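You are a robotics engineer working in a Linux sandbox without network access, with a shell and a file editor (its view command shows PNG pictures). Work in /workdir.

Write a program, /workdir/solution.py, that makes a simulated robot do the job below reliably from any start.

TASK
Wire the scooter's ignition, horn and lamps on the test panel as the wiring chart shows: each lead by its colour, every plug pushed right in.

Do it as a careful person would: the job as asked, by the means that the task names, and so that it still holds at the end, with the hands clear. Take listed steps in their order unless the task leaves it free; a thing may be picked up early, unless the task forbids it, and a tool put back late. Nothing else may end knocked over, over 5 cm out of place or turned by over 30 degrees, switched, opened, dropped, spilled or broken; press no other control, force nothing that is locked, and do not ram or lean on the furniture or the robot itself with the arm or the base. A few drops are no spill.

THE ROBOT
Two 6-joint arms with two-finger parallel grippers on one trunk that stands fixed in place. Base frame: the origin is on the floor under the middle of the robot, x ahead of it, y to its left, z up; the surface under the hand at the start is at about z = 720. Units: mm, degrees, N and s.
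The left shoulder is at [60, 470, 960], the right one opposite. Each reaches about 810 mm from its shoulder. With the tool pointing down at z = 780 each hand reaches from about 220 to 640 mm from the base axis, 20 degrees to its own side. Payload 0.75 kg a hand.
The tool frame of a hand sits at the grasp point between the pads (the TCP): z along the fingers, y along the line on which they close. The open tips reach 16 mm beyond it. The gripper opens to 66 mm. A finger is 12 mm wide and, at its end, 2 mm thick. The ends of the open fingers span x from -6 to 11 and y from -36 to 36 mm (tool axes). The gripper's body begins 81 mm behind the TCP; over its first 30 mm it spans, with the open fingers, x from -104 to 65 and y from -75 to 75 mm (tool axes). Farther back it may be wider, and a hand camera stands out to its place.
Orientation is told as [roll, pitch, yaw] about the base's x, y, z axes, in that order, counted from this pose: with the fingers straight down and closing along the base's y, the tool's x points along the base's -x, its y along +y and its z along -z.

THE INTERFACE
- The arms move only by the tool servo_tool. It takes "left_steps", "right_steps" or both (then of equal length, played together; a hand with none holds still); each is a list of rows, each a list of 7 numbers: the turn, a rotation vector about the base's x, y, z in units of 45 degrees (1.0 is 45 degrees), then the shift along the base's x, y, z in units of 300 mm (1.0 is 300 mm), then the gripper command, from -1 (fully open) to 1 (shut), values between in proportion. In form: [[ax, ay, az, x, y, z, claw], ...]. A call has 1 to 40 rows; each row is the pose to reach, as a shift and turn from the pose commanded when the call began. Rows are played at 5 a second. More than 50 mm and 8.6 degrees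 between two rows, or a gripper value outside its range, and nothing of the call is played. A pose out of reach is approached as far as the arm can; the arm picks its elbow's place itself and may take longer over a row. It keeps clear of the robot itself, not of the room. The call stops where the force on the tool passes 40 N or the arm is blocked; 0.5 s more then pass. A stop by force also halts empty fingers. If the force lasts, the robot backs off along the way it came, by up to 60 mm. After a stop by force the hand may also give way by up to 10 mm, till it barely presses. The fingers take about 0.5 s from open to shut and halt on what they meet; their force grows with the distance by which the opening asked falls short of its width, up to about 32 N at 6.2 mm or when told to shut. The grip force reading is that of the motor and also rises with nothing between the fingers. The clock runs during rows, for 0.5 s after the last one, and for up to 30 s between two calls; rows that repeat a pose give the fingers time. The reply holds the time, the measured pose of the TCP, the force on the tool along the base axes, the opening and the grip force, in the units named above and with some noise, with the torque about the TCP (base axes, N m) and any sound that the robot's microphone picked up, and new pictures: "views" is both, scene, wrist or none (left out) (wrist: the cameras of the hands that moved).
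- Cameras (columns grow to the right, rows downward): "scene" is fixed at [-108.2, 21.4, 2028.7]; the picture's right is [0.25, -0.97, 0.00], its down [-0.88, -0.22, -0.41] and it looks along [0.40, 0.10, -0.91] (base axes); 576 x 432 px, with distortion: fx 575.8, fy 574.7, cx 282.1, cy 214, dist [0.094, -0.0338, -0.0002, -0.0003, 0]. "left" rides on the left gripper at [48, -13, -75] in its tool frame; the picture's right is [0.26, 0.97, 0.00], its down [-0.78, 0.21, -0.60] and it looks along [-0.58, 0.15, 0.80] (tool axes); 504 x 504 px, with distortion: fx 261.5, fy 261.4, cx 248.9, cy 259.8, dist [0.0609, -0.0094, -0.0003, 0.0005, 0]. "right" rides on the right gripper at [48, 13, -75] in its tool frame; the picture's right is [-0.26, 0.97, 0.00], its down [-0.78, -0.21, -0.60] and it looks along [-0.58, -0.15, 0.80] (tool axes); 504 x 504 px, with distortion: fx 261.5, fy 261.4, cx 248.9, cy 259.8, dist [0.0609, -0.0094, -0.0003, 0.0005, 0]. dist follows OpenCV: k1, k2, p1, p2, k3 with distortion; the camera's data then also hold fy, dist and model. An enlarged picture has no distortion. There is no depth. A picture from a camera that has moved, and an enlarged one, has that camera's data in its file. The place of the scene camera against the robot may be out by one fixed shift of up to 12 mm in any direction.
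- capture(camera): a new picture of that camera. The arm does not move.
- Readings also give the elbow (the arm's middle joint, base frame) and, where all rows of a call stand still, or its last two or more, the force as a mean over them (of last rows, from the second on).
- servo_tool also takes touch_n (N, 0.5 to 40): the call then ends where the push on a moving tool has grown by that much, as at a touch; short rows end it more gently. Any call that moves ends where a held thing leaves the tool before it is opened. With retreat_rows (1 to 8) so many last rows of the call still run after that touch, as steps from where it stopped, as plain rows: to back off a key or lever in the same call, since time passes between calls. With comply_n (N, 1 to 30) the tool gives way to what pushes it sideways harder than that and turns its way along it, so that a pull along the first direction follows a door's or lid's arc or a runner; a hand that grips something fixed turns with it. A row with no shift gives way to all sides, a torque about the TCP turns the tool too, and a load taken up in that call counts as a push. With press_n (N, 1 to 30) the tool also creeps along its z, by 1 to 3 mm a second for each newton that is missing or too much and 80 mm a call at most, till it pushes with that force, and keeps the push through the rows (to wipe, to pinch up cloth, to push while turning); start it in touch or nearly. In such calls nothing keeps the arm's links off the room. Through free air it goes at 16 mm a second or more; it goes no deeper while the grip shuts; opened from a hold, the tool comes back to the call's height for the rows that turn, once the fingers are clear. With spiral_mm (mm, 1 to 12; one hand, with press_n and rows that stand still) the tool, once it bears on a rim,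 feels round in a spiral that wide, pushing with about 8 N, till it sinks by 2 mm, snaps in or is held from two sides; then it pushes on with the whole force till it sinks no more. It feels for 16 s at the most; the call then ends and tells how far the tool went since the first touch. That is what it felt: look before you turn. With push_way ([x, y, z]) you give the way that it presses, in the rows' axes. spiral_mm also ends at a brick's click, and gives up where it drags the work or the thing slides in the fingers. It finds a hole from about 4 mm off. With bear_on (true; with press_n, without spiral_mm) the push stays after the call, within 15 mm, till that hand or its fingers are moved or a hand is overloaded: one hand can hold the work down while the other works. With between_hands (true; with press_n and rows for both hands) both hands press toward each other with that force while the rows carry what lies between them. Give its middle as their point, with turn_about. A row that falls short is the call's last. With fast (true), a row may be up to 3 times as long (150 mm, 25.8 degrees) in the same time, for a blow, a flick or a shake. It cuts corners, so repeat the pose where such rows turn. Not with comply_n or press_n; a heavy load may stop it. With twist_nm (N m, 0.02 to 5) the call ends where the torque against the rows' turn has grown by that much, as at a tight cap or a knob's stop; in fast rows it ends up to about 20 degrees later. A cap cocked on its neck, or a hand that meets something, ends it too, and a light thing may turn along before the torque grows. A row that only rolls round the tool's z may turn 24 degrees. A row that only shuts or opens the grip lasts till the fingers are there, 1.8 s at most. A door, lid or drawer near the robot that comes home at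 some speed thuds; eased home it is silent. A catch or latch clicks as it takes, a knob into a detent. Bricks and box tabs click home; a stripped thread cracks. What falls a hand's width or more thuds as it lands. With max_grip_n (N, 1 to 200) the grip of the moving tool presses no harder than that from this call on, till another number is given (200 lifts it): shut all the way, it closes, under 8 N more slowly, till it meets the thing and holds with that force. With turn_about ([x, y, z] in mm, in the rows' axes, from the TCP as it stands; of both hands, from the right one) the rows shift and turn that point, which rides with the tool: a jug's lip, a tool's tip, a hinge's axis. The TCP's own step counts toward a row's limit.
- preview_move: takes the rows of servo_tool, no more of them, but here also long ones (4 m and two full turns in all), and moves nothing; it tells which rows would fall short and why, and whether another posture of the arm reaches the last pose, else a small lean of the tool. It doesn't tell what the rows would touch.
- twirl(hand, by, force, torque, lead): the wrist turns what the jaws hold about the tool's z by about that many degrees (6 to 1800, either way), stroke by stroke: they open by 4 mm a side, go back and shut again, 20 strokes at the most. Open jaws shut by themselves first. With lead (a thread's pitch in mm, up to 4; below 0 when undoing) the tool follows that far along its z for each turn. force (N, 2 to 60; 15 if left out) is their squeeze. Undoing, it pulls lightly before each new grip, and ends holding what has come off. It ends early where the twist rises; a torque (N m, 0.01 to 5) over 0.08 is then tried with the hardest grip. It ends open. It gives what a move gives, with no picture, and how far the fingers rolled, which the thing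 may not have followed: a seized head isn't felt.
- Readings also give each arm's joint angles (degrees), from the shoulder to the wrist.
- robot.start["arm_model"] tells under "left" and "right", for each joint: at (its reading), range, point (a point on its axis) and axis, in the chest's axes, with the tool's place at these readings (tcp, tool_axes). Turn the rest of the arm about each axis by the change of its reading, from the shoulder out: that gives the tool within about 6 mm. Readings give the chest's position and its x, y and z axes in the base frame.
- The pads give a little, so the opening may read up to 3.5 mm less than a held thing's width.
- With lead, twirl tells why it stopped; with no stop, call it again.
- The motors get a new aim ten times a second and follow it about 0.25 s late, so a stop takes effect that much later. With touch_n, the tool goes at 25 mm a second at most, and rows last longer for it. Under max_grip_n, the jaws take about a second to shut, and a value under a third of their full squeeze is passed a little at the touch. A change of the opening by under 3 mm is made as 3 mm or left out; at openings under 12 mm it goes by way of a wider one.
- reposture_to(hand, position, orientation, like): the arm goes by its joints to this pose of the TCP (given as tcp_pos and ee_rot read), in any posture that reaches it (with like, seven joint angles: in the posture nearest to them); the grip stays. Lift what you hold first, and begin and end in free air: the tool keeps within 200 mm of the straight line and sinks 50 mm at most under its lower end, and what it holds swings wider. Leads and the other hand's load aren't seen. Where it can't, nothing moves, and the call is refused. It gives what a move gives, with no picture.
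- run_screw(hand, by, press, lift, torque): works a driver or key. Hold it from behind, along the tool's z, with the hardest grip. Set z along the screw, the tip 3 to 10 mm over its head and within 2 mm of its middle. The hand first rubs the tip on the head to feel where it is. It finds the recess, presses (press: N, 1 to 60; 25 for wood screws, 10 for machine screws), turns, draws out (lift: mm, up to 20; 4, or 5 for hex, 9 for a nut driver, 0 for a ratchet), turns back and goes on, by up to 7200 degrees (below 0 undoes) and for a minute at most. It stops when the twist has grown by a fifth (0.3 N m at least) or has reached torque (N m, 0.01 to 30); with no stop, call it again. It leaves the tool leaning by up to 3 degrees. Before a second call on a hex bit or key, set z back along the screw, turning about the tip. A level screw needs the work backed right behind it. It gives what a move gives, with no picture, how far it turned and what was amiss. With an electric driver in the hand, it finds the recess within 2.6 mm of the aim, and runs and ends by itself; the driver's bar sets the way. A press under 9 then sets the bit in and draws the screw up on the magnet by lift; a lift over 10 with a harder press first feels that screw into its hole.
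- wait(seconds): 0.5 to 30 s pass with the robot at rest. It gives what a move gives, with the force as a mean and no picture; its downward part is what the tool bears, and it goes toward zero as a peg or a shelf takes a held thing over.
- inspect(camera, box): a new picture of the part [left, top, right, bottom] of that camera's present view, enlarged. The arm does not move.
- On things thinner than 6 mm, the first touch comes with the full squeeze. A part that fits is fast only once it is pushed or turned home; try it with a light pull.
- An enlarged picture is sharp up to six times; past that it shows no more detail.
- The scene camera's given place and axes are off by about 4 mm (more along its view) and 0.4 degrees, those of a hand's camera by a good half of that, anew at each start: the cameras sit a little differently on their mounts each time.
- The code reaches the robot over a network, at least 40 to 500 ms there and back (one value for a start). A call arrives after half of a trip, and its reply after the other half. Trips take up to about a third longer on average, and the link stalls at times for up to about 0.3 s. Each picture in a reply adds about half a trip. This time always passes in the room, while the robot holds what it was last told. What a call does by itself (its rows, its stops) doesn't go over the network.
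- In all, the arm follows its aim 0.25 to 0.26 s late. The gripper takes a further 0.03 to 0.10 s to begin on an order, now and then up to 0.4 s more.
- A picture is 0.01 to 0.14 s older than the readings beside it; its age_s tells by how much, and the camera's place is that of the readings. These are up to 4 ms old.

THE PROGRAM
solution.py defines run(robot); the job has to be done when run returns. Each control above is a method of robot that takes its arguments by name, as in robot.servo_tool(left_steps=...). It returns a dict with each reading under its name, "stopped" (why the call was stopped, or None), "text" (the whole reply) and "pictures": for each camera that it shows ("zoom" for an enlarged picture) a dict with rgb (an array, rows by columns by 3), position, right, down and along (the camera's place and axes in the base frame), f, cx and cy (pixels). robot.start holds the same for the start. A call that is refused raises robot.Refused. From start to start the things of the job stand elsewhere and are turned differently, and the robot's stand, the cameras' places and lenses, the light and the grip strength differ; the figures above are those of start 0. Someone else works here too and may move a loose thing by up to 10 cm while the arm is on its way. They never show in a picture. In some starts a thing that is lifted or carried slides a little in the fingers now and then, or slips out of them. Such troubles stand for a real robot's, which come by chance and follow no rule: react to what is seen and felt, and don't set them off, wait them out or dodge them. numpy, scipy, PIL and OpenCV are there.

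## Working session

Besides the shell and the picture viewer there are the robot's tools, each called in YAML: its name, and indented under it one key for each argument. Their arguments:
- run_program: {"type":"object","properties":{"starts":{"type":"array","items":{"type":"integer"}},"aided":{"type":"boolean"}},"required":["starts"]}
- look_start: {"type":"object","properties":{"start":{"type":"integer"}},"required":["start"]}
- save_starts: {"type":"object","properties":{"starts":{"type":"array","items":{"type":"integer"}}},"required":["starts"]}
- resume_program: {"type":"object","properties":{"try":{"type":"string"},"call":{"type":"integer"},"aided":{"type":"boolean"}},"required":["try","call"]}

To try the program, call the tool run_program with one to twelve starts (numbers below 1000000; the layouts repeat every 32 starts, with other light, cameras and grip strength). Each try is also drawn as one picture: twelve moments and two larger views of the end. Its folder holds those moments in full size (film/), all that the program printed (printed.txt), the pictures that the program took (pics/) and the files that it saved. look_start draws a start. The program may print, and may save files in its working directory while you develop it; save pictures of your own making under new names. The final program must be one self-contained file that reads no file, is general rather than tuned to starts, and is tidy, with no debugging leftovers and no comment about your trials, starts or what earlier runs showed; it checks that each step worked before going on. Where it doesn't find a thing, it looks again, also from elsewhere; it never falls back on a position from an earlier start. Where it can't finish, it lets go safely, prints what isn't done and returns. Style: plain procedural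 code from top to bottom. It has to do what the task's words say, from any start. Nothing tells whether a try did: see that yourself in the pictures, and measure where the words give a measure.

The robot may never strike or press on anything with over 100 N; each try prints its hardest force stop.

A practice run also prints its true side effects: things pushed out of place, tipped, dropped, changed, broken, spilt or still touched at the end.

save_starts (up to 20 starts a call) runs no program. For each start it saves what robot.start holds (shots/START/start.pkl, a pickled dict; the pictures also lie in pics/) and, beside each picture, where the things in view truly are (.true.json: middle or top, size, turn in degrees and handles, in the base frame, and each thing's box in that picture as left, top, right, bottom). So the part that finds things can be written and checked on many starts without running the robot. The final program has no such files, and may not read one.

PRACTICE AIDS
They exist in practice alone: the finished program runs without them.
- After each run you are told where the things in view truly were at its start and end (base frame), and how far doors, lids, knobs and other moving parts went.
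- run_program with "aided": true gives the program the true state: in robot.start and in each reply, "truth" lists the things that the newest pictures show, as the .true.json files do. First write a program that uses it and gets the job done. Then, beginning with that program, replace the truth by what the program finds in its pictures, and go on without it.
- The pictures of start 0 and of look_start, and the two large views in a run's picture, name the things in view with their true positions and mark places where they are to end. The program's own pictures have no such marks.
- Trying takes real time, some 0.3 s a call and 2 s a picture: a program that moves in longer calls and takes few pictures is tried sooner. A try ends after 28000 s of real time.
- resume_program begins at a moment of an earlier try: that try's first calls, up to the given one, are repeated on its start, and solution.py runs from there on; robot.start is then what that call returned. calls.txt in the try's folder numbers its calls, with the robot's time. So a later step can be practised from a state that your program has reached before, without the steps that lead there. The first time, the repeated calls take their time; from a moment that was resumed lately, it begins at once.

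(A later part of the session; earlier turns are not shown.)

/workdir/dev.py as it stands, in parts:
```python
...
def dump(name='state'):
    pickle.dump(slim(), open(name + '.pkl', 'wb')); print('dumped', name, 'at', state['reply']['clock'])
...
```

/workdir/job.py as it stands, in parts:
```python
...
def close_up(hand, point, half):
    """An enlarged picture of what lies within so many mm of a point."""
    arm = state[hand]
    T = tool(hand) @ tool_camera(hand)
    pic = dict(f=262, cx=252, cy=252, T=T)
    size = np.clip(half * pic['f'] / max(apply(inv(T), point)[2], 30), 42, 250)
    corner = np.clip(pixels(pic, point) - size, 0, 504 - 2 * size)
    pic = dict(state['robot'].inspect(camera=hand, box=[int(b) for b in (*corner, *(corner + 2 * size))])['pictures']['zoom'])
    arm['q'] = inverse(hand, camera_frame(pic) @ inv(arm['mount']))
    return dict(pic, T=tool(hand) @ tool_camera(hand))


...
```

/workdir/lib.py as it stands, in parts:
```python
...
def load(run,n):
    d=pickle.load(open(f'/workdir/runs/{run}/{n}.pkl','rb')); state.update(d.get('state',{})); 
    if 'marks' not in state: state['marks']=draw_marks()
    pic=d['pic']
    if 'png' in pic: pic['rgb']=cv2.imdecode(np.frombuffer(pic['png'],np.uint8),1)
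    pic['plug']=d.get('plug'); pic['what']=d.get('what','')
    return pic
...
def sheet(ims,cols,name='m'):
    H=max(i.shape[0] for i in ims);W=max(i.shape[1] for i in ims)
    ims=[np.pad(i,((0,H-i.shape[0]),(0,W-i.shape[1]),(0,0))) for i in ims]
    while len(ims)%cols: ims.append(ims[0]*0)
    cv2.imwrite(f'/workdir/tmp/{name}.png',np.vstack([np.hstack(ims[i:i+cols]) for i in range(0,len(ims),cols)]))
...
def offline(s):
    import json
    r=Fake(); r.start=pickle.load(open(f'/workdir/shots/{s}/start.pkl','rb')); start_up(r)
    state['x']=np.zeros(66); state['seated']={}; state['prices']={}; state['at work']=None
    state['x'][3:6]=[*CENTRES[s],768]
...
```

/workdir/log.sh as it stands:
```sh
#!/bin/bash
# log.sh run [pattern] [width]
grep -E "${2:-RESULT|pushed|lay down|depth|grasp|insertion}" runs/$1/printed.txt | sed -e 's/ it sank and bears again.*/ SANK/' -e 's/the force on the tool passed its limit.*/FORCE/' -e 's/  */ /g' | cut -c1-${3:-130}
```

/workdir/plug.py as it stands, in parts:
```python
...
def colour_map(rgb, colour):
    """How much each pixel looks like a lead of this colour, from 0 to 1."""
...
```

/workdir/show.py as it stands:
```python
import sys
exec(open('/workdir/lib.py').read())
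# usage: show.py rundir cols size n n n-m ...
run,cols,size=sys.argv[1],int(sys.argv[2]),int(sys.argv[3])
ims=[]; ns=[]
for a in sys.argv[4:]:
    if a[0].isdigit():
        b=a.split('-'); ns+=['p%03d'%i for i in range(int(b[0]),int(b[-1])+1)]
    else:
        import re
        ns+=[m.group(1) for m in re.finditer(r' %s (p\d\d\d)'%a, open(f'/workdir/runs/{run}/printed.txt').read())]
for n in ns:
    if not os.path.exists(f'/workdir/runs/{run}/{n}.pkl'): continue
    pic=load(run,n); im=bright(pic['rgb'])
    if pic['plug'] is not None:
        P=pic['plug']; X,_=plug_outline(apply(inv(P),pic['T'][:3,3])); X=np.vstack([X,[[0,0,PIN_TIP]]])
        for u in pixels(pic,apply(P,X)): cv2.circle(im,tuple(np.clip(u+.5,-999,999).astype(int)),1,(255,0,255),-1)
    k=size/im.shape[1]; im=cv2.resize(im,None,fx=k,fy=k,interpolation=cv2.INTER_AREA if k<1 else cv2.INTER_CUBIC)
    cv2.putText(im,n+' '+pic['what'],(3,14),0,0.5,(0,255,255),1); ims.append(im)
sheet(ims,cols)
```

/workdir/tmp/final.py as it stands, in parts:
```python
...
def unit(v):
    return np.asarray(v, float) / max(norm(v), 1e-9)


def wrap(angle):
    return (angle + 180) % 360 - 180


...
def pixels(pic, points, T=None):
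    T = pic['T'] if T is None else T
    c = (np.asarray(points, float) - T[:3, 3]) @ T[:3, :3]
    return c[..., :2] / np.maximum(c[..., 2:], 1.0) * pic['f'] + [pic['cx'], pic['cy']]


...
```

```bash
cd /workdir && ./log.sh 041_start128 "." 220 | sed -n 1,170p
```

```text
 2.4 r learn p001 35 | -66 -115 179 q 64 34 63 -8 72 37 g 66.0
 5.0 r learn p002 32 | -59 -37 79 q 70 53 49 -21 63 54 g 66.0
 7.4 r learn p003 32 | -64 -53 70 q 73 47 66 -38 50 73 g 66.0
 12.1 r learn p004 31 | -31 -112 104 q 56 41 65 9 62 -31 g 66.0
 20.3 r learn p005 10 | 19 -181 72 q 39 44 71 36 66 82 g 66.0
 26.6 r learn p006 28 | -54 -88 94 q 61 33 87 3 27 -4 g 66.0
 26.6 r fingers 0.97 [-0.0 0.0 0.0 0.6 0.2 0.5 0.0 -0.0 0.0 0.1 0.0 0.0 -0.0 -0.1 -0.0 0.0 -0.0 0.1 -0.2 -0.1 -0.0 -1.1 0.5 -0.7] [0.0 0.0 -0.6 390.9 130.3 767.9] | -54 -88 94 q 61 33 87 3 27 -4 g 66.0
 34.4 l learn p007 33 | -26 88 181 q -39 11 97 0 73 -29 g 66.0
 38.8 l learn p008 30 | -56 6 89 q -61 27 96 29 66 -107 g 66.0
 41.2 l learn p009 24 | -72 4 61 q -71 39 93 48 79 -132 g 66.0
 47.5 l learn p010 31 | -25 88 100 q -38 19 102 -1 63 26 g 66.0
 54.2 l learn p011 9 | -4 188 71 q -7 20 116 -43 58 -58 g 66.0
 59.8 l learn p012 35 | -49 61 105 q -42 9 119 -3 37 7 g 66.0
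 59.8 l fingers 0.88 [-0.5 -0.1 0.2 0.1 -2.7 -1.2 0.0 -0.0 0.0 0.1 -0.0 0.0 0.0 0.0 -0.0 -0.1 -0.1 0.1 -0.1 0.0 0.0 0.1 0.8 3.0] [0.0 0.0 -1.5 400.4 125.6 767.9] | -49 61 105 q -42 9 119 -3 37 7 g 66.0
dumped learnt at 59.8
 63.2 l survey p013 (-110, 260, -36.00) 4 | -101 253 149 q -19 -12 131 0 62 2 g 66.0
 63.2 l plug p014 red 0.99 0.93 [62.1 253.2 -28.2] [0.02 -1.00 -0.02] | -101 253 149 q -19 -12 131 0 62 2 g 66.0
 63.2 l plug p015 red 0.64 0.24 [120.8 262.7 -38.7] [0.36 0.93 0.07] | -102 253 149 q -19 -12 131 0 62 2 g 66.0
 63.2 l plug p016 yellow 0.98 0.87 [19.7 253.1 -27.4] [0.02 -1.00 -0.03] | -102 254 149 q -19 -12 132 0 62 2 g 66.0
 63.2 l plug p017 yellow 0.81 0.93 [-27.6 253.1 -28.4] [0.01 -1.00 -0.02] | -102 254 148 q -19 -12 132 0 62 2 g 66.0
 63.2 l plug p018 white 1.00 0.72 [-117.6 252.8 -27.3] [0.00 -1.00 -0.01] | -102 254 148 q -19 -12 132 0 62 2 g 66.0
 63.2 l plug p019 white 1.00 0.82 [-69.8 253.0 -27.5] [0.00 -1.00 -0.01] | -102 254 148 q -19 -12 132 0 62 2 g 66.0
 72.0 l survey p020 (50, 260, -36.00) 0 | 63 261 137 q -11 18 96 0 70 3 g 66.0
 72.0 l plug p021 red 1.00 0.89 [110.5 253.3 -28.4] [0.00 -1.00 -0.01] | 63 261 137 q -11 18 96 0 70 3 g 66.0
 79.2 r survey p022 (-110, -260, -36.00) 27 | -103 -253 137 q 57 17 97 0 67 0 g 66.0
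 79.2 r plug p023 blue 1.00 0.93 [-29.1 -252.2 -28.0] [0.01 1.00 -0.02] | -102 -252 137 q 57 17 97 0 67 0 g 66.0
 79.2 r plug p024 blue 0.66 0.58 [18.7 -252.3 -28.0] [0.01 1.00 -0.01] | -102 -252 137 q 57 17 97 0 67 0 g 66.0
 79.2 r plug p025 purple 1.00 0.94 [-118.5 -252.2 -27.9] [0.00 1.00 -0.02] | -102 -252 137 q 57 17 97 0 67 0 g 66.0
 79.2 r plug p026 purple 0.99 0.95 [-70.6 -252.1 -28.5] [0.00 1.00 -0.02] | -102 -252 137 q 57 17 97 0 67 0 g 66.0
 86.2 r survey p027 (50, -260, -36.00) 6 | 55 -256 136 q 42 36 67 -1 77 1 g 66.0
 86.2 r plug p028 green 0.99 0.86 [61.5 -252.3 -28.8] [0.00 1.00 -0.01] | 55 -255 136 q 42 36 67 -1 77 1 g 66.0
 86.2 r plug p029 green 0.99 0.90 [109.4 -252.4 -28.6] [0.00 1.00 -0.01] | 55 -255 136 q 42 36 67 -1 77 1 g 66.0
 86.2 r plug p030 blue 0.98 0.91 [19.5 -252.5 -27.8] [0.00 1.00 -0.02] | 55 -255 136 q 42 36 67 -1 77 1 g 66.0
 86.2 l surveyed ([62.1 253.2 -28.2], [110.5 253.3 -28.4]) ([19.7 253.1 -27.4], [-27.6 253.1 -28.4]) ([-117.6 252.8 -27.3], [-69.8 253.0 -27.5]) ([61.5 -252.3 -28.8], [109.4 -252.4 -28.6]) ([-29.1 -252.2 -28.0], [19.5 -2
 94.2 l overlook p031 [62.1 253.2 -28.2] 0 | 67 255 146 q -12 18 94 0 71 3 g 66.0
 94.2 l plug p032 red 1.00 0.88 [62.4 253.2 -28.5] [0.00 -1.00 -0.01] | 67 254 146 q -12 18 94 0 71 3 g 66.0
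 94.2 l plug p033 red 1.00 0.90 [110.4 253.3 -28.2] [0.00 -1.00 -0.00] | 67 254 146 q -12 18 94 0 71 3 g 66.0
 94.2 l options ((1.76, left), (4.78, left)) | 67 254 146 q -12 18 94 0 71 3 g 66.0
 94.2 l grasp 1.76 (32, 50, 0, 0) [62.4 253.2 -28.5] -89.88 | 67 254 146 q -12 18 94 0 71 3 g 66.0
 101.7 l plug p034 red 0.76 0.90 [62.6 253.2 -28.0] [0.00 -1.00 -0.01] | 64 267 23 q 6 35 104 -46 61 -50 g 31.9
 103.5 l plug p035 red 0.76 0.92 [62.6 253.1 -28.5] [0.00 -1.00 -0.00] | 61 263 -11 q 6 40 104 -50 57 -45 g 31.9
 106.2 l down [-0.02 0.15 -0.32 0.17 0.02 0.40] | 63 263 -20 q 7 41 103 -51 57 -44 g 31.9
 109.2 l held p036 0.83 0.58 True [2.3 0.1 13.5] 50.67 | 66 264 11 q 7 37 104 -49 59 -47 g 12.7
 109.2 l insertion 0.20 35 | 66 264 11 q 7 37 104 -49 59 -47 g 12.7
 114.7 l held p037 0.86 0.08 True [2.2 0.1 13.7] 51.09 | -5 161 61 q -51 25 122 69 58 -136 g 12.7
 116.1 l over p038 5 | -7 159 46 q -52 28 122 71 58 -141 g 12.7
 116.1 l held p039 0.86 0.07 True [2.3 0.2 13.7] 50.98 | -7 159 46 q -52 28 122 71 58 -141 g 12.7
 123.6 l enter [-0.9 -1.5 2.5] [-0.3 0.1 2.8] [-0.5 1.2 -0.7] [0.6 0.1 -1.7] | -7 156 35 q -52 30 121 71 58 -141 g 12.7
 132.6 l pushed B 3 [0.3 -0.2 -6.5] 3 9 [0.5 0.2 -9.9] 13 13 [0.1 0.4 -14.0] 8 * 17 [0.1 0.5 -14.3] 16 * | -5 156 23 q -52 32 120 71 58 -142 g 12.7
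 136.3 l plug p040 red 0.87 0.84 [1.4 161.8 12.2] [-0.01 0.02 -1.00] | -11 149 41 q -54 29 120 69 60 -139 g 25.7
 136.3 l short -0.21 | -11 149 41 q -54 29 120 69 60 -139 g 25.7
 136.3 l withdraw 32.00 | -11 149 41 q -54 29 120 69 60 -139 g 25.7
RESULT red MAGNETO IGN True True False
 137.7 l scene p041 | -32 134 59 q -58 26 120 64 63 -137 g 25.7
dumped MAGNETO_IGN at 137.7
 143.9 l overlook p042 [110.4 253.3 -28.2] 0 | 72 260 147 q -11 11 106 -1 52 3 g 65.7
 143.9 l plug p043 red 1.00 0.71 [100.3 229.7 -27.9] [0.96 -0.30 -0.00] | 72 260 147 q -11 11 106 -1 52 3 g 65.7
 143.9 l options ((4.23, left)) | 72 260 147 q -11 11 106 -1 52 3 g 65.7
 143.9 l grasp 4.23 (24, 50, -7, 1.40) [100.3 229.7 -27.9] -17.16 | 72 260 147 q -11 11 106 -1 52 3 g 65.7
 156.7 l plug p044 red 0.99 0.83 [100.9 230.0 -27.0] [0.95 -0.30 -0.03] | 87 239 21 q -9 25 126 -123 16 -52 g 24.2
 158.3 l plug p045 red 0.94 0.87 [100.9 229.2 -28.4] [0.95 -0.30 -0.01] | 92 237 -8 q -9 31 124 -138 19 -37 g 24.2
 162.2 l down [0.06 -0.28 -0.10 -0.95 -0.47 -0.10] | 91 234 -19 q -9 33 124 -144 22 -30 g 24.2
 165.3 l held p046 0.80 0.42 True [2.6 0.1 14.1] 49.80 | 93 234 11 q -9 27 125 -136 18 -40 g 12.7
 165.3 l insertion 0.00 25 | 93 234 11 q -9 27 125 -136 18 -40 g 12.7
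 173.2 l held p047 0.74 0.32 True [2.4 0.1 14.7] 51.15 | -6 58 60 q -60 31 108 62 60 -125 g 12.7
 175.3 l over p048 6 | -7 58 47 q -61 33 109 68 60 -133 g 12.7
 175.3 l held p049 0.76 0.03 True [2.5 0.1 14.5] 50.95 | -8 58 47 q -61 33 109 68 60 -133 g 12.7
 180.6 l enter [0.7 -0.4 6.2] [-0.5 0.4 3.0] [-1.6 1.3 -0.7] [0.1 -0.4 -1.5] | -9 58 36 q -61 35 109 68 60 -133 g 12.7
 196.2 l pushed B 3 [0.6 -0.2 -5.0] 7 4 [0.6 -0.4 -8.4] 9 9 [0.3 0.3 -9.6] 17 13 [0.3 0.4 -10.0] 18 17 [-0.3 0.7 -13.1] 18 20 [-0.3 0.4 -14.6] 18 * 17 [-0.4 0.2 -14.7] 15 * | -8 57 23 q -61 38 108 69 60 -134 g 12.7
 200.3 l plug p050 red 1.00 0.83 [0.8 61.7 12.2] [0.01 0.02 -1.00] | -16 51 41 q -62 35 108 66 62 -132 g 25.7
 200.3 l short -0.45 | -16 51 41 q -62 35 108 66 62 -132 g 25.7
 200.3 l withdraw 32.00 | -16 51 41 q -62 35 108 66 62 -132 g 25.7
RESULT red COIL IGN True True False
 201.8 l scene p051 | -39 40 62 q -66 32 108 63 65 -130 g 25.7
dumped COIL_IGN at 201.8
 207.6 l overlook p052 [19.7 253.1 -27.4] 8 | 27 249 151 q -14 11 103 0 69 2 g 65.7
 207.6 l plug p053 yellow 0.71 0.87 [20.2 252.8 -28.2] [0.01 -1.00 -0.04] | 27 249 151 q -14 11 103 0 69 2 g 65.7
 211.6 l overlook p054 [19.7 253.1 -27.4] 0 | 28 261 152 q -13 11 104 1 69 -57 g 65.7
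 211.6 l plug p055 yellow 0.50 0.24 [20.2 261.7 -27.3] [-0.03 0.81 -0.58] | 28 261 152 q -13 11 104 1 69 -57 g 65.7
 220.0 l overlook p056 [19.7 253.1 -27.4] 14 | 20 244 154 q -14 10 104 -1 70 62 g 65.7
 220.0 l options ((1.56, left)) | 20 244 154 q -14 10 104 -1 70 62 g 65.7
 220.0 l grasp 1.56 (32, 50, 0, 0) [20.2 252.8 -28.2] -89.69 | 20 244 154 q -14 10 104 -1 70 62 g 65.7
 231.4 l plug p057 yellow 0.38 0.91 [20.3 252.6 -27.6] [-0.00 -1.00 -0.02] | 21 266 19 q 7 30 114 -47 57 -47 g 31.6
 233.1 l plug p058 yellow 0.64 0.90 [20.2 252.7 -28.4] [0.00 -1.00 -0.01] | 21 262 -11 q 7 35 114 -53 54 -39 g 31.6
 234.9 l down [0.11 -0.03 -0.08 0.24 0.15 0.01] | 20 263 -20 q 8 37 114 -54 54 -37 g 31.6
 238.0 l held p059 0.87 0.77 True [2.2 0.1 13.1] 50.37 | 21 266 11 q 8 32 115 -51 56 -41 g 12.7
 238.0 l insertion 0.62 15 | 21 266 11 q 8 32 115 -51 56 -41 g 12.7
 245.2 l held p060 0.81 0.59 True [2.2 -0.1 12.8] 48.77 | -7 122 58 q -53 22 128 85 48 -138 g 12.7
 246.7 l over p061 5 | -8 122 45 q -53 24 127 85 47 -140 g 12.7
 246.7 l held p062 0.83 0.52 True [2.0 0.1 13.6] 50.96 | -8 122 45 q -53 24 127 85 47 -140 g 12.7
 255.4 l enter [0.2 -0.9 3.5] [-0.6 0.1 3.0] [-1.4 1.4 -0.5] [0.8 1.4 -1.2] | -6 121 36 q -53 26 126 85 47 -139 g 12.7
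 257.6 l pushed B 3 [2.2 5.6 -3.3] 15 | -1 122 34 q -53 27 125 85 48 -138 g 12.4
 260.6 l held p063 0.79 1.56 True [1.0 0.0 12.3] 66.14 | -1 122 49 q -52 24 125 82 47 -134 g 12.4
 260.6 l insertion inf 0 | -1 122 49 q -52 24 125 82 47 -134 g 12.4
 260.6 l rest 4.25 ([45.0 245.0 -28.5], -62.45) | -1 122 49 q -52 24 125 82 47 -134 g 12.4
 270.4 l held p064 0.85 0.51 True [1.1 0.0 12.1] 65.40 | 39 249 3 q -4 26 120 -43 32 -84 g 12.4
 285.6 l overlook p065 [44.8 245.9 -28.0] 3 | 54 244 149 q -13 17 95 -1 73 3 g 66.0
 285.6 l plug p066 yellow 0.46 0.90 [48.1 248.8 -25.6] [0.25 -0.96 -0.14] | 55 244 149 q -13 17 95 -1 73 3 g 66.0
 289.4 l overlook p067 [44.8 245.9 -28.0] 0 | 52 253 154 q -13 15 97 1 71 -57 g 66.0
 294.6 l overlook p068 [44.8 245.9 -28.0] 0 | 46 236 156 q -14 15 97 -1 72 62 g 66.0
 294.6 l plug p069 yellow 0.99 0.92 [48.4 248.6 -26.0] [0.25 -0.96 -0.13] | 46 236 156 q -14 15 97 -1 72 62 g 66.0
 294.6 l plug p070 yellow 0.69 0.91 [48.3 248.7 -26.0] [0.25 -0.96 -0.13] | 46 236 156 q -14 15 97 -1 72 62 g 66.0
 294.6 l options ((1.15, left)) | 46 236 156 q -14 15 97 -1 72 62 g 66.0
 294.6 l grasp 1.15 (32, 50, 0, 0) [48.1 248.8 -25.6] -75.44 | 46 236 156 q -14 15 97 -1 72 62 g 66.0
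 307.0 l plug p071 yellow 0.54 0.90 [48.8 248.6 -26.5] [0.25 -0.96 -0.13] | 46 260 22 q 3 28 115 -48 46 -62 g 31.9
 308.6 l plug p072 yellow 0.51 0.88 [48.9 248.6 -27.0] [0.25 -0.96 -0.13] | 46 257 -10 q 3 32 116 -55 43 -53 g 31.9
 312.3 l down [-0.0 -0.0 0.2 -2.0 0.2 -0.1] | 46 259 -18 q 3 34 115 -57 42 -51 g 31.9
 315.3 l held p073 0.87 1.24 True [4.5 0.1 13.7] 50.35 | 49 259 12 q 3 29 116 -53 44 -57 g 12.7
 315.3 l insertion 0.59 15 | 49 259 12 q 3 29 116 -53 44 -57 g 12.7
 321.6 l held p074 0.73 0.29 True [4.3 0.1 14.3] 51.34 | -5 122 63 q -53 21 127 83 48 -135 g 12.7
 323.6 l over p075 5 | -7 120 47 q -54 25 127 88 49 -143 g 12.7
 323.6 l held p076 0.81 0.13 True [4.3 0.1 14.2] 51.04 | -7 120 47 q -54 25 127 88 49 -143 g 12.7
 328.2 l enter [0.5 -0.6 5.7] [-0.5 0.4 3.4] [-0.38 0.90 -0.81] [0.6 -0.6 -2.5] | -7 119 36 q -54 27 127 88 50 -143 g 12.7
 341.6 l pushed B 3 [0.2 -0.2 -6.2] 3 4 [0.3 -0.1 -9.3] 8 9 [0.2 0.3 -10.5] 12 13 [-0.2 -0.0 -11.7] 10 17 [-1.0 -0.1 -14.0] 12 * 17 [-0.9 -0.1 -14.5] 13 * | -7 120 24 q -54 29 127 90 49 -145 g 12.7
 345.2 l plug p077 yellow 0.76 0.74 [0.6 122.1 11.7] [0.04 0.02 -1.00] | -17 116 44 q -56 25 128 85 50 -142 g 25.7
 345.2 l short -0.92 | -17 116 44 q -56 25 128 85 50 -142 g 25.7
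 345.2 l withdraw 32.00 | -17 116 44 q -56 25 128 85 50 -142 g 25.7
RESULT yellow MAGNETO LIGHT True True False
 347.4 l scene p078 | -41 109 63 q -60 21 129 80 52 -139 g 25.7
dumped MAGNETO_LIGHT at 347.4
 353.2 l overlook p079 [48.1 248.8 -25.6] 0 | 57 247 152 q -13 16 96 0 72 2 g 65.7
 356.7 l overlook p080 [48.1 248.8 -25.6] 0 | 54 254 157 q -13 15 97 1 71 -57 g 65.7
 361.7 l overlook p081 [48.1 248.8 -25.6] 0 | 51 242 161 q -14 15 96 -1 73 63 g 65.7
 361.7 l plug p082 yellow 0.38 0.31 [-5.7 198.9 -27.3] [0.95 -0.27 0.13] | 51 242 161 q -14 15 96 -1 73 63 g 65.7
 368.0 l overlook p083 (50, 260, -36.00) 0 | 60 255 137 q -12 18 97 0 69 2 g 65.7
 370.4 l overlook p084 (50, 370, -36.00) 0 | 60 370 145 q 4 15 98 0 69 3 g 65.7
 373.5 l overlook p085 (50, 100, -36.00) 8 | 55 96 141 q -32 26 82 0 75 3 g 65.7
 376.9 l overlook p086 (-110, 260, -36.00) 5 | -96 256 149 q -18 -11 131 0 62 3 g 65.7
 379.4 l overlook p087 (-110, 370, -36.00) 0 | -104 371 143 q 7 -13 134 0 62 3 g 65.7
 383.2 l overlook p088 (-110, 100, -36.00) 35 | -100 96 140 q -45 5 114 0 64 3 g 65.7
 383.2 l plug p089 yellow 0.65 0.20 [-28.5 119.0 45.8] [0.79 0.43 -0.43] | -100 95 140 q -45 5 114 0 64 3 g 65.7
 387.7 l overlook p090 (-140, 0, -36.00) 44 | -135 -9 144 q -59 14 100 0 68 3 g 65.7
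 387.7 l plug p091 yellow 0.66 0.22 [13.9 124.7 -28.2] [0.71 0.65 -0.29] | -135 -9 144 q -59 14 100 0 68 3 g 65.7
 392.8 l overlook p092 (50, -100, -36.00) 7 | 26 -74 136 q -48 34 72 -1 63 3 g 65.7
 395.2 l overlook p093 (-110, -100, -36.00) 29 | -107 -111 144 q -63 33 70 0 80 3 g 65.7
 403.4 r overlook p094 (50, -260, -36.00) 6 | 60 -256 132 q 42 37 65 -1 79 0 g 66.0
 406.1 r overlook p095 (-110, -260, -36.00) 24 | -105 -250 150 q 58 15 97 -1 67 1 g 66.0
 406.1 r plug p096 yellow 0.96 0.76 [1.1 124.4 11.7] [0.01 -0.00 -1.00] | -105 -250 150 q 58 15 97 -1 67 1 g 66.0
 406.1 r plug p097 yellow 0.78 0.71 [0.1 121.2 13.6] [-0.02 -0.01 1.00] | -105 -250 150 q 58 15 97 -1 67 1 g 66.0
 406.1 l options ((13.76, left)) | -96 309 270 q -7 -20 115 0 87 -6 g 65.7
 413.2 l grasp 13.76 (32, 120, 48, 0) [0.1 121.2 13.6] -146.29 | -96 309 270 q -7 -20 115 0 87 -6 g 65.7
 419.6 l plug p098 yellow 0.49 0.63 [1.1 121.5 14.0] [-0.04 -0.09 1.00] | 0 143 57 q -5 32 114 -68 69 -35 g 31.6
 423.7 l plug p099 yellow 0.52 0.64 [1.1 122.0 14.3] [0.01 -0.08 1.00] | -2 136 36 q -11 27 135 -114 50 -12 g 31.6
 430.6 l down [2.1 1.6 -0.9 8.8 -14.2 1.1] | 3 137 30 q -29 27 144 -176 53 5 g 37.8
 438.8 l LOST | -23 136 33 q -31 22 147 -176 45 2 g 35.0
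 449.3 l SHORT [8.5 115.7 193.6] | -19 88 183 q -40 14 93 5 77 -4 g 66.0
 450.9 l overlook p100 [0.1 121.2 13.6] 0 | 9 116 192 q -33 14 91 0 78 3 g 66.0
 454.6 l overlook p101 [0.1 121.2 13.6] 0 | 10 123 195 q -32 13 91 1 78 -56 g 66.0
 454.6 l plug p102 yellow 0.44 0.32 [-68.3 195.4 -25.5] [0.35 0.36 -0.87] | 10 123 195 q -32 13 91 1 78 -56 g 66.0
 462.8 l overlook p103 [0.1 121.2 13.6] 0 | -3 114 197 q -33 13 91 -1 80 62 g 66.0
 462.8 l plug p104 yellow 0.57 0.31 [-25.7 123.0 5.6] [-0.51 -0.73 -0.45] | -3 113 197 q -33 13 91 -1 80 62 g 66.0
 469.4 l overlook p105 (50, 100, -36.00) 0 | 58 95 137 q -32 27 81 1 75 2 g 66.0
 472.1 l overlook p106 (-110, 100, -36.00) 0 | -100 92 146 q -45 4 114 0 64 3 g 66.0
 472.1 l plug p107 yellow 0.89 0.63 [-34.5 115.8 19.0] [-0.08 -0.02 -1.00] | -100 92 146 q -45 4 114 0 64 3 g 66.0
 472.1 l options ((1.89, left)) | -100 92 146 q -45 4 114 0 64 3 g 66.0
 472.1 l grasp 1.89 (32, 50, 0, 0) [-34.5 115.8 19.0] -166.84 | -100 92 146 q -45 4 114 0 64 3 g 66.0
 481.3 l plug p108 yellow 0.93 0.84 [-32.8 115.8 12.8] [-0.01 -0.02 -1.00] | -48 114 75 q -59 16 131 74 48 -130 g 31.9
 481.3 l grasp 2.06 (32, 50, 12, 0) [-32.8 115.8 12.8] -126.34 | -48 114 75 q -59 16 131 74 48 -130 g 31.9
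 484.8 l plug p109 yellow 0.84 0.75 [-33.2 115.5 12.8] [-0.00 -0.01 -1.00] | -46 109 59 q -61 28 114 55 67 -137 g 31.9
 487.8 l plug p110 yellow 0.83 0.84 [-33.0 115.8 12.6] [-0.01 -0.02 -1.00] | -39 106 35 q -58 38 100 45 78 -142 g 31.9
 492.2 l down [0.7 -0.4 -2.1 -4.1 -3.4 -0.7] | -34 109 26 q -59 36 108 53 68 -144 g 32.2
 495.2 l held p111 0.71 0.86 True [1.9 0.1 10.8] 48.37 | -47 112 47 q -59 32 110 50 71 -137 g 12.7
 495.2 l insertion 0.52 55 | -47 112 47 q -59 32 110 50 71 -137 g 12.7
 497.8 l held p112 0.84 0.08 True [2.0 0.1 10.5] 47.93 | -72 110 59 q -62 31 109 45 76 -140 g 12.7
 499.2 l over p113 0 | -72 111 44 q -62 33 109 45 74 -142 g 12.7
 499.2 l held p114 0.85 0.12 True [1.9 0.1 10.7] 48.49 | -72 111 44 q -62 33 109 45 74 -142 g 12.7
 503.8 l enter [-0.5 0.2 5.0] [-0.1 -0.3 1.7] [-1.1 1.4 -3.9] [-0.2 -0.5 -3.4] | -71 109 32 q -62 35 108 45 74 -143 g 12.7
 508.3 l pushed B 3 [-0.0 0.2 -10.6] 0 9 [-0.4 0.5 -16.7] 0 | -70 110 18 q -61 37 107 44 72 -142 g 12.7
 509.3 l held p115 0.78 0.20 True [2.0 0.1 10.4] 47.76 | -69 111 18 q -61 37 107 44 72 -142 g 12.7
 512.1 l plug p116 yellow 0.70 0.87 [-63.7 109.9 5.1] [-0.04 0.28 -0.96] | -73 102 36 q -62 35 106 43 75 -141 g 25.7
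```

```bash
cd /workdir && python3 show.py 041_start128 4 380 13 52 54 56 65 68 79 81 83 85 86 88
```

```text
(no output)
```

View /workdir/tmp/m.png

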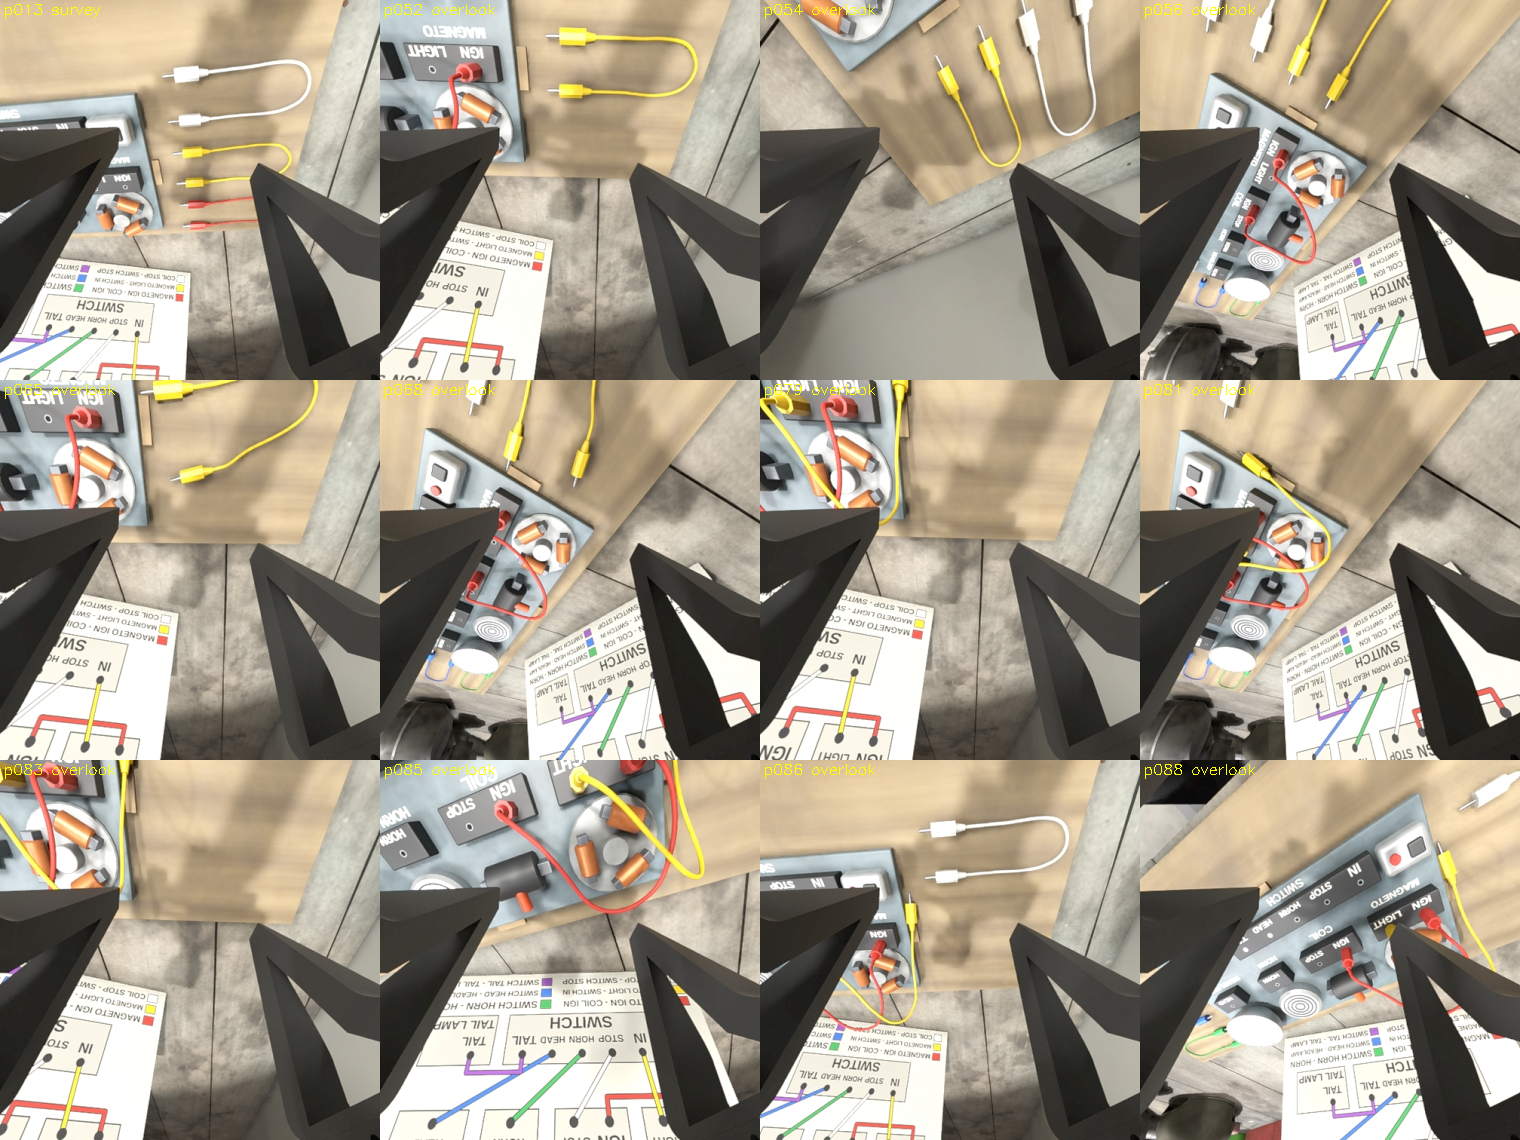

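```bash
cd /workdir && cat > t46.py <<'EOF'
exec(open('/workdir/lib.py').read())
import re,sys,glob
# hue/sat/val on accepted plug fits, for each run and colour
stats={}
for d in sorted(glob.glob('runs/0[2-4]*')):
    run=d.split('/')[1]
    if not os.path.exists(d+'/printed.txt'): continue
    n=0
    for l in open(d+'/printed.txt'):
        w=l.split()
        if len(w)>7 and w[2]=='plug' and w[3].startswith('p') and os.path.exists(f'{d}/{w[3]}.pkl'):
            try: share=float(w[6])
            except: continue
            if share<0.8: continue
            try: pic=load(run,w[3])
            except Exception as e: continue
            P=pic['plug']
            if P is None or 'T' not in pic: continue
            view=unit(P[:3,3]-pic['T'][:3,3]); side=unit(np.cross(P[:3,2],view))
            pts=np.array([P[:3,3]+a*P[:3,2]+b*side for a in np.linspace(-9,9,7) for b in np.linspace(-4.5,4.5,7)])
            hsv=cv2.cvtColor(cv2.GaussianBlur(pic['rgb'],(0,0),0.7).astype(np.float32)/255,cv2.COLOR_RGB2HSV)
            uv=np.clip(pixels(pic,pts).round().astype(int),0,min(hsv.shape[:2])-1)
            v=hsv[uv[:,1],uv[:,0]]
            cm=colour_map(pic['rgb'],w[4])[uv[:,1],uv[:,0]].mean()
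            stats.setdefault(w[4],[]).append((run,w[3],cm,v))
pickle.dump(stats,open('tmp/hues.pkl','wb'))
for c,s in stats.items():
    v=np.vstack([a[3] for a in s]); h=v[:,0]
    if c=='red': h=wrap(h)
    print(c,len(s),'hue',np.percentile(h,[0.5,2,10,50,90,98,99.5]).round(),'sat',np.percentile(v[:,1],[0.5,2,10,50,90,98,99.5]).round(2),'val',np.percentile(v[:,2],[0.5,2,10,50,90,98]).round(2))
    for a in sorted(s,key=lambda a:a[2])[:6]: print('    ',a[0],a[1],'%.2f'%a[2],np.median(a[3],0).round(2))
EOF
time python3 t46.py
```

```text
red 268 hue [0. 0. 2. 3. 4. 6. 9.] sat [0.5  0.57 0.62 0.83 0.9  0.92 0.96] val [0.02 0.09 0.19 0.55 0.81 0.93]
     028_start45 p020 0.02 [2.86 0.8  0.05]
     028_start55 p031 0.05 [3.16 0.83 0.06]
     028_start45 p018 0.06 [4.   0.82 0.07]
     028_start49 p021 0.10 [4.14 0.85 0.09]
     024_start1 p020 0.15 [3.75 0.85 0.09]
     024_start1 p018 0.16 [4.62 0.86 0.08]
yellow 339 hue [33. 37. 41. 45. 49. 59. 60.] sat [0.41 0.56 0.63 0.92 0.96 0.98 1.  ] val [0.04 0.1  0.19 0.67 1.   1.  ]
     028_start49 p044 0.00 [35.    0.91  0.07]
     024_start1 p112 0.01 [36.36  0.9   0.11]
     024_start1 p113 0.01 [36.52  0.87  0.1 ]
     028_start38 p047 0.02 [38.92  0.89  0.09]
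     041_start128 p071 0.05 [60.    0.82  1.  ]
     024_start1 p110 0.06 [36.43  0.93  0.13]
white 346 hue [  0.  15.  35.  47.  71. 103. 180.] sat [0.   0.   0.04 0.09 0.2  0.36 0.42] val [0.08 0.18 0.3  0.73 0.99 1.  ]
     024_start1 p140 0.00 [34.29  0.38  0.15]
     024_start1 p142 0.00 [32.31  0.36  0.17]
     028_start33 p067 0.00 [37.89  0.21  0.34]
     028_start33 p069 0.00 [38.18  0.25  0.27]
     028_start45 p063 0.00 [40.    0.29  0.12]
     028_start45 p065 0.00 [38.18  0.3   0.14]
green 350 hue [113. 120. 125. 130. 135. 139. 142.] sat [0.31 0.34 0.41 0.67 0.77 0.81 0.85] val [0.03 0.07 0.16 0.47 0.68 0.8 ]
     028_start35 p113 0.00 [114.55   0.71   0.05]
     028_start55 p110 0.02 [120.     0.68   0.06]
     035_start65 p102 0.08 [128.57   0.76   0.1 ]
     028_start35 p116 0.10 [120.     0.71   0.06]
     028_start45 p155 0.12 [127.5    0.73   0.09]
     028_start33 p111 0.13 [128.18   0.69   0.11]
blue 428 hue [216. 218. 219. 223. 226. 228. 233.] sat [0.37 0.42 0.51 0.78 0.85 0.89 0.91] val [0.03 0.08 0.18 0.53 0.83 0.96]
     028_start55 p143 0.04 [227.14   0.73   0.06]
     035_start87 p130 0.10 [227.5    0.67   0.06]
     028_start55 p134 0.11 [226.67   0.84   0.06]
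     041_start136 p203 0.13 [225.71   0.73   0.1 ]
     035_start67 p134 0.18 [226.     0.8    0.11]
     028_start35 p152 0.22 [225.88   0.79   0.08]
purple 497 hue [268. 271. 277. 281. 286. 300. 318.] sat [0.31 0.34 0.41 0.61 0.69 0.73 0.77] val [0.04 0.07 0.2  0.58 0.72 0.83]
     028_start55 p152 0.00 [293.33   0.67   0.05]
     028_start55 p154 0.01 [305.     0.67   0.04]
     028_start55 p164 0.01 [282.86   0.67   0.06]
     027_start30 p189 0.10 [282.86   0.68   0.08]
     041_start132 p235 0.17 [310.59   0.61   0.09]
     040_start96 p138 0.18 [290.     0.67   0.09]
real	0m31.847s
user	0m25.541s
sys	0m8.118s
```

save_starts:
  starts: [300,301,302,303,304,305,306,307,308,309,310,311,312,313,314,315,316,317,318,319]

```text
shots/300: start.pkl, pics/000_scene.true.json, pics/000_right.true.json, pics/000_left.true.json
shots/301: start.pkl, pics/000_scene.true.json, pics/000_right.true.json, pics/000_left.true.json
shots/302: start.pkl, pics/000_scene.true.json, pics/000_right.true.json, pics/000_left.true.json
shots/303: start.pkl, pics/000_scene.true.json, pics/000_right.true.json, pics/000_left.true.json
shots/304: start.pkl, pics/000_scene.true.json, pics/000_right.true.json, pics/000_left.true.json
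shots/305: start.pkl, pics/000_scene.true.json, pics/000_right.true.json, pics/000_left.true.json
shots/306: start.pkl, pics/000_scene.true.json, pics/000_right.true.json, pics/000_left.true.json
shots/307: start.pkl, pics/000_scene.true.json, pics/000_right.true.json, pics/000_left.true.json
shots/308: start.pkl, pics/000_scene.true.json, pics/000_right.true.json, pics/000_left.true.json
shots/309: start.pkl, pics/000_scene.true.json, pics/000_right.true.json, pics/000_left.true.json
shots/310: start.pkl, pics/000_scene.true.json, pics/000_right.true.json, pics/000_left.true.json
shots/311: start.pkl, pics/000_scene.true.json, pics/000_right.true.json, pics/000_left.true.json
shots/312: start.pkl, pics/000_scene.true.json, pics/000_right.true.json, pics/000_left.true.json
shots/313: start.pkl, pics/000_scene.true.json, pics/000_right.true.json, pics/000_left.true.json
shots/314: start.pkl, pics/000_scene.true.json, pics/000_right.true.json, pics/000_left.true.json
shots/315: start.pkl, pics/000_scene.true.json, pics/000_right.true.json, pics/000_left.true.json
shots/316: start.pkl, pics/000_scene.true.json, pics/000_right.true.json, pics/000_left.true.json
shots/317: start.pkl, pics/000_scene.true.json, pics/000_right.true.json, pics/000_left.true.json
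shots/318: start.pkl, pics/000_scene.true.json, pics/000_right.true.json, pics/000_left.true.json
shots/319: start.pkl, pics/000_scene.true.json, pics/000_right.true.json, pics/000_left.true.json
```

save_starts:
  starts: [320,321,322,323,324,325,326,327,328,329,330,331,332,333,334,335,336,337,338,339]

```text
shots/320: start.pkl, pics/000_scene.true.json, pics/000_right.true.json, pics/000_left.true.json
shots/321: start.pkl, pics/000_scene.true.json, pics/000_right.true.json, pics/000_left.true.json
shots/322: start.pkl, pics/000_scene.true.json, pics/000_right.true.json, pics/000_left.true.json
shots/323: start.pkl, pics/000_scene.true.json, pics/000_right.true.json, pics/000_left.true.json
shots/324: start.pkl, pics/000_scene.true.json, pics/000_right.true.json, pics/000_left.true.json
shots/325: start.pkl, pics/000_scene.true.json, pics/000_right.true.json, pics/000_left.true.json
shots/326: start.pkl, pics/000_scene.true.json, pics/000_right.true.json, pics/000_left.true.json
shots/327: start.pkl, pics/000_scene.true.json, pics/000_right.true.json, pics/000_left.true.json
shots/328: start.pkl, pics/000_scene.true.json, pics/000_right.true.json, pics/000_left.true.json
shots/329: start.pkl, pics/000_scene.true.json, pics/000_right.true.json, pics/000_left.true.json
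shots/330: start.pkl, pics/000_scene.true.json, pics/000_right.true.json, pics/000_left.true.json
shots/331: start.pkl, pics/000_scene.true.json, pics/000_right.true.json, pics/000_left.true.json
shots/332: start.pkl, pics/000_scene.true.json, pics/000_right.true.json, pics/000_left.true.json
shots/333: start.pkl, pics/000_scene.true.json, pics/000_right.true.json, pics/000_left.true.json
shots/334: start.pkl, pics/000_scene.true.json, pics/000_right.true.json, pics/000_left.true.json
shots/335: start.pkl, pics/000_scene.true.json, pics/000_right.true.json, pics/000_left.true.json
shots/336: start.pkl, pics/000_scene.true.json, pics/000_right.true.json, pics/000_left.true.json
shots/337: start.pkl, pics/000_scene.true.json, pics/000_right.true.json, pics/000_left.true.json
shots/338: start.pkl, pics/000_scene.true.json, pics/000_right.true.json, pics/000_left.true.json
shots/339: start.pkl, pics/000_scene.true.json, pics/000_right.true.json, pics/000_left.true.json
```

```bash
cd /workdir && ls shots | wc -l && ls shots/0 shots/0/pics && cat shots/0/pics/*left*.true.json | head -c 1500
```

```text
72
shots/0:
pics
start.pkl

shots/0/pics:
000_left.json
000_left.png
000_left.true.json
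000_right.json
000_right.png
000_right.true.json
000_scene.json
000_scene.png
000_scene.true.json
{"time_s": 0.0, "things": [{"name": "red lead", "centre": [487.0, 461.0, 735.0], "corners": [[510.0, 399.0, 739.0], [507.0, 507.0, 734.0], [472.0, 504.0, 734.0], [462.0, 400.0, 739.0]], "top_z": 739.0, "box": [209, 196, 281, 238]}, {"name": "red plug", "centre": [462.0, 378.0, 739.0], "size": [14.0, 14.0, 49.0], "yaw": -1.0, "tilt": 90, "foot_top_z": [731.0, 746.0], "box": [184, 186, 216, 199]}, {"name": "red plug", "centre": [510.0, 377.0, 739.0], "size": [14.0, 14.0, 49.0], "yaw": -1.0, "tilt": 90, "foot_top_z": [731.0, 746.0], "box": [179, 214, 210, 227]}, {"name": "yellow lead", "centre": [398.0, 462.0, 735.0], "corners": [[420.0, 401.0, 739.0], [416.0, 507.0, 734.0], [382.0, 506.0, 734.0], [372.0, 402.0, 739.0]], "top_z": 739.0, "box": [222, 133, 304, 188]}, {"name": "yellow plug", "centre": [372.0, 379.0, 739.0], "size": [14.0, 14.0, 49.0], "yaw": -1.0, "tilt": 90, "foot_top_z": [731.0, 746.0], "box": [193, 119, 231, 137]}, {"name": "yellow plug", "centre": [420.0, 378.0, 739.0], "size": [14.0, 14.0, 49.0], "yaw": -1.0, "tilt": 90, "foot_top_z": [731.0, 746.0], "box": [187, 157, 223, 173]}, {"name": "white lead", "centre": [307.0, 464.0, 735.0], "corners": [[330.0, 403.0, 739.0], [322.0, 510.0, 734.0], [290.0, 509.0, 734.0], [282.0, 403.0, 739.0]], "top_z": 739.0, "box": [239, 42, 339, 120]}, {"name": "white plug", "centre": [282.0, 381.0, 739.0], "size": [14.0, 14.0, 49.0], "yaw": -1.0, "tilt": 90, "foot_top_z": [731.0, 746.0], "box": [206, 22, 252, 49]}, {"name": "whi
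```

```bash
cd /workdir && cat > t47.py <<'EOF'
exec(open('/workdir/lib.py').read())
rows=[]
for s in sorted(int(a) for a in os.listdir('shots')):
    st=pickle.load(open(f'shots/{s}/start.pkl','rb'))
    for cam in ('left','right'):
        rgb=st['pictures'][cam]['rgb']
        hsv=cv2.cvtColor(cv2.GaussianBlur(rgb,(0,0),1).astype(np.float32)/255,cv2.COLOR_RGB2HSV)
        m=(hsv[...,0]>25)&(hsv[...,0]<55)&(hsv[...,1]>0.2)&(hsv[...,1]<0.6)&(hsv[...,2]>0.3)
        v=hsv[m]; top=v[v[:,2]>np.percentile(v[:,2],70)]
        rows.append((np.median(top[:,2]),s,cam,np.median(top,0),rgb))
rows.sort(key=lambda r:r[0])
print(np.percentile([r[0] for r in rows],[0,5,25,50,75,95,100]).round(2), np.percentile([r[3][0] for r in rows],[0,5,50,95,100]).round(), np.percentile([r[3][1] for r in rows],[0,5,50,95,100]).round(2))
ims=[]
for r in rows[:4]+rows[-8:]:
    print(r[1],r[2],r[3].round(2)); im=cv2.resize(r[4][:,:,::-1],(380,380)); cv2.putText(im,f'{r[1]} {r[2]}',(3,14),0,0.5,(0,255,255),1); ims.append(im)
sheet(ims,4)
pic=load('041_start128','p013'); hsv=cv2.cvtColor(cv2.GaussianBlur(pic['rgb'],(0,0),1).astype(np.float32)/255,cv2.COLOR_RGB2HSV)
m=(hsv[...,0]>25)&(hsv[...,0]<55)&(hsv[...,1]>0.2)&(hsv[...,1]<0.6)&(hsv[...,2]>0.3); v=hsv[m]; print('128',np.median(v[v[:,2]>np.percentile(v[:,2],70)],0))
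EOF
python3 t47.py
```

```text
[0.45 0.49 0.55 0.58 0.62 0.69 0.73] [33. 33. 36. 40. 41.] [0.21 0.33 0.37 0.41 0.43]
8 left [38.92  0.36  0.45]
325 left [37.33  0.37  0.47]
303 left [34.67  0.37  0.47]
324 left [36.23  0.42  0.47]
316 left [32.73  0.42  0.69]
331 right [33.64  0.37  0.69]
300 right [35.82  0.38  0.69]
326 left [36.84  0.34  0.69]
321 right [34.29  0.24  0.71]
330 right [32.61  0.22  0.72]
17 right [34.29  0.37  0.73]
308 right [36.39  0.35  0.73]
128 [36.3   0.36  0.9 ]
```

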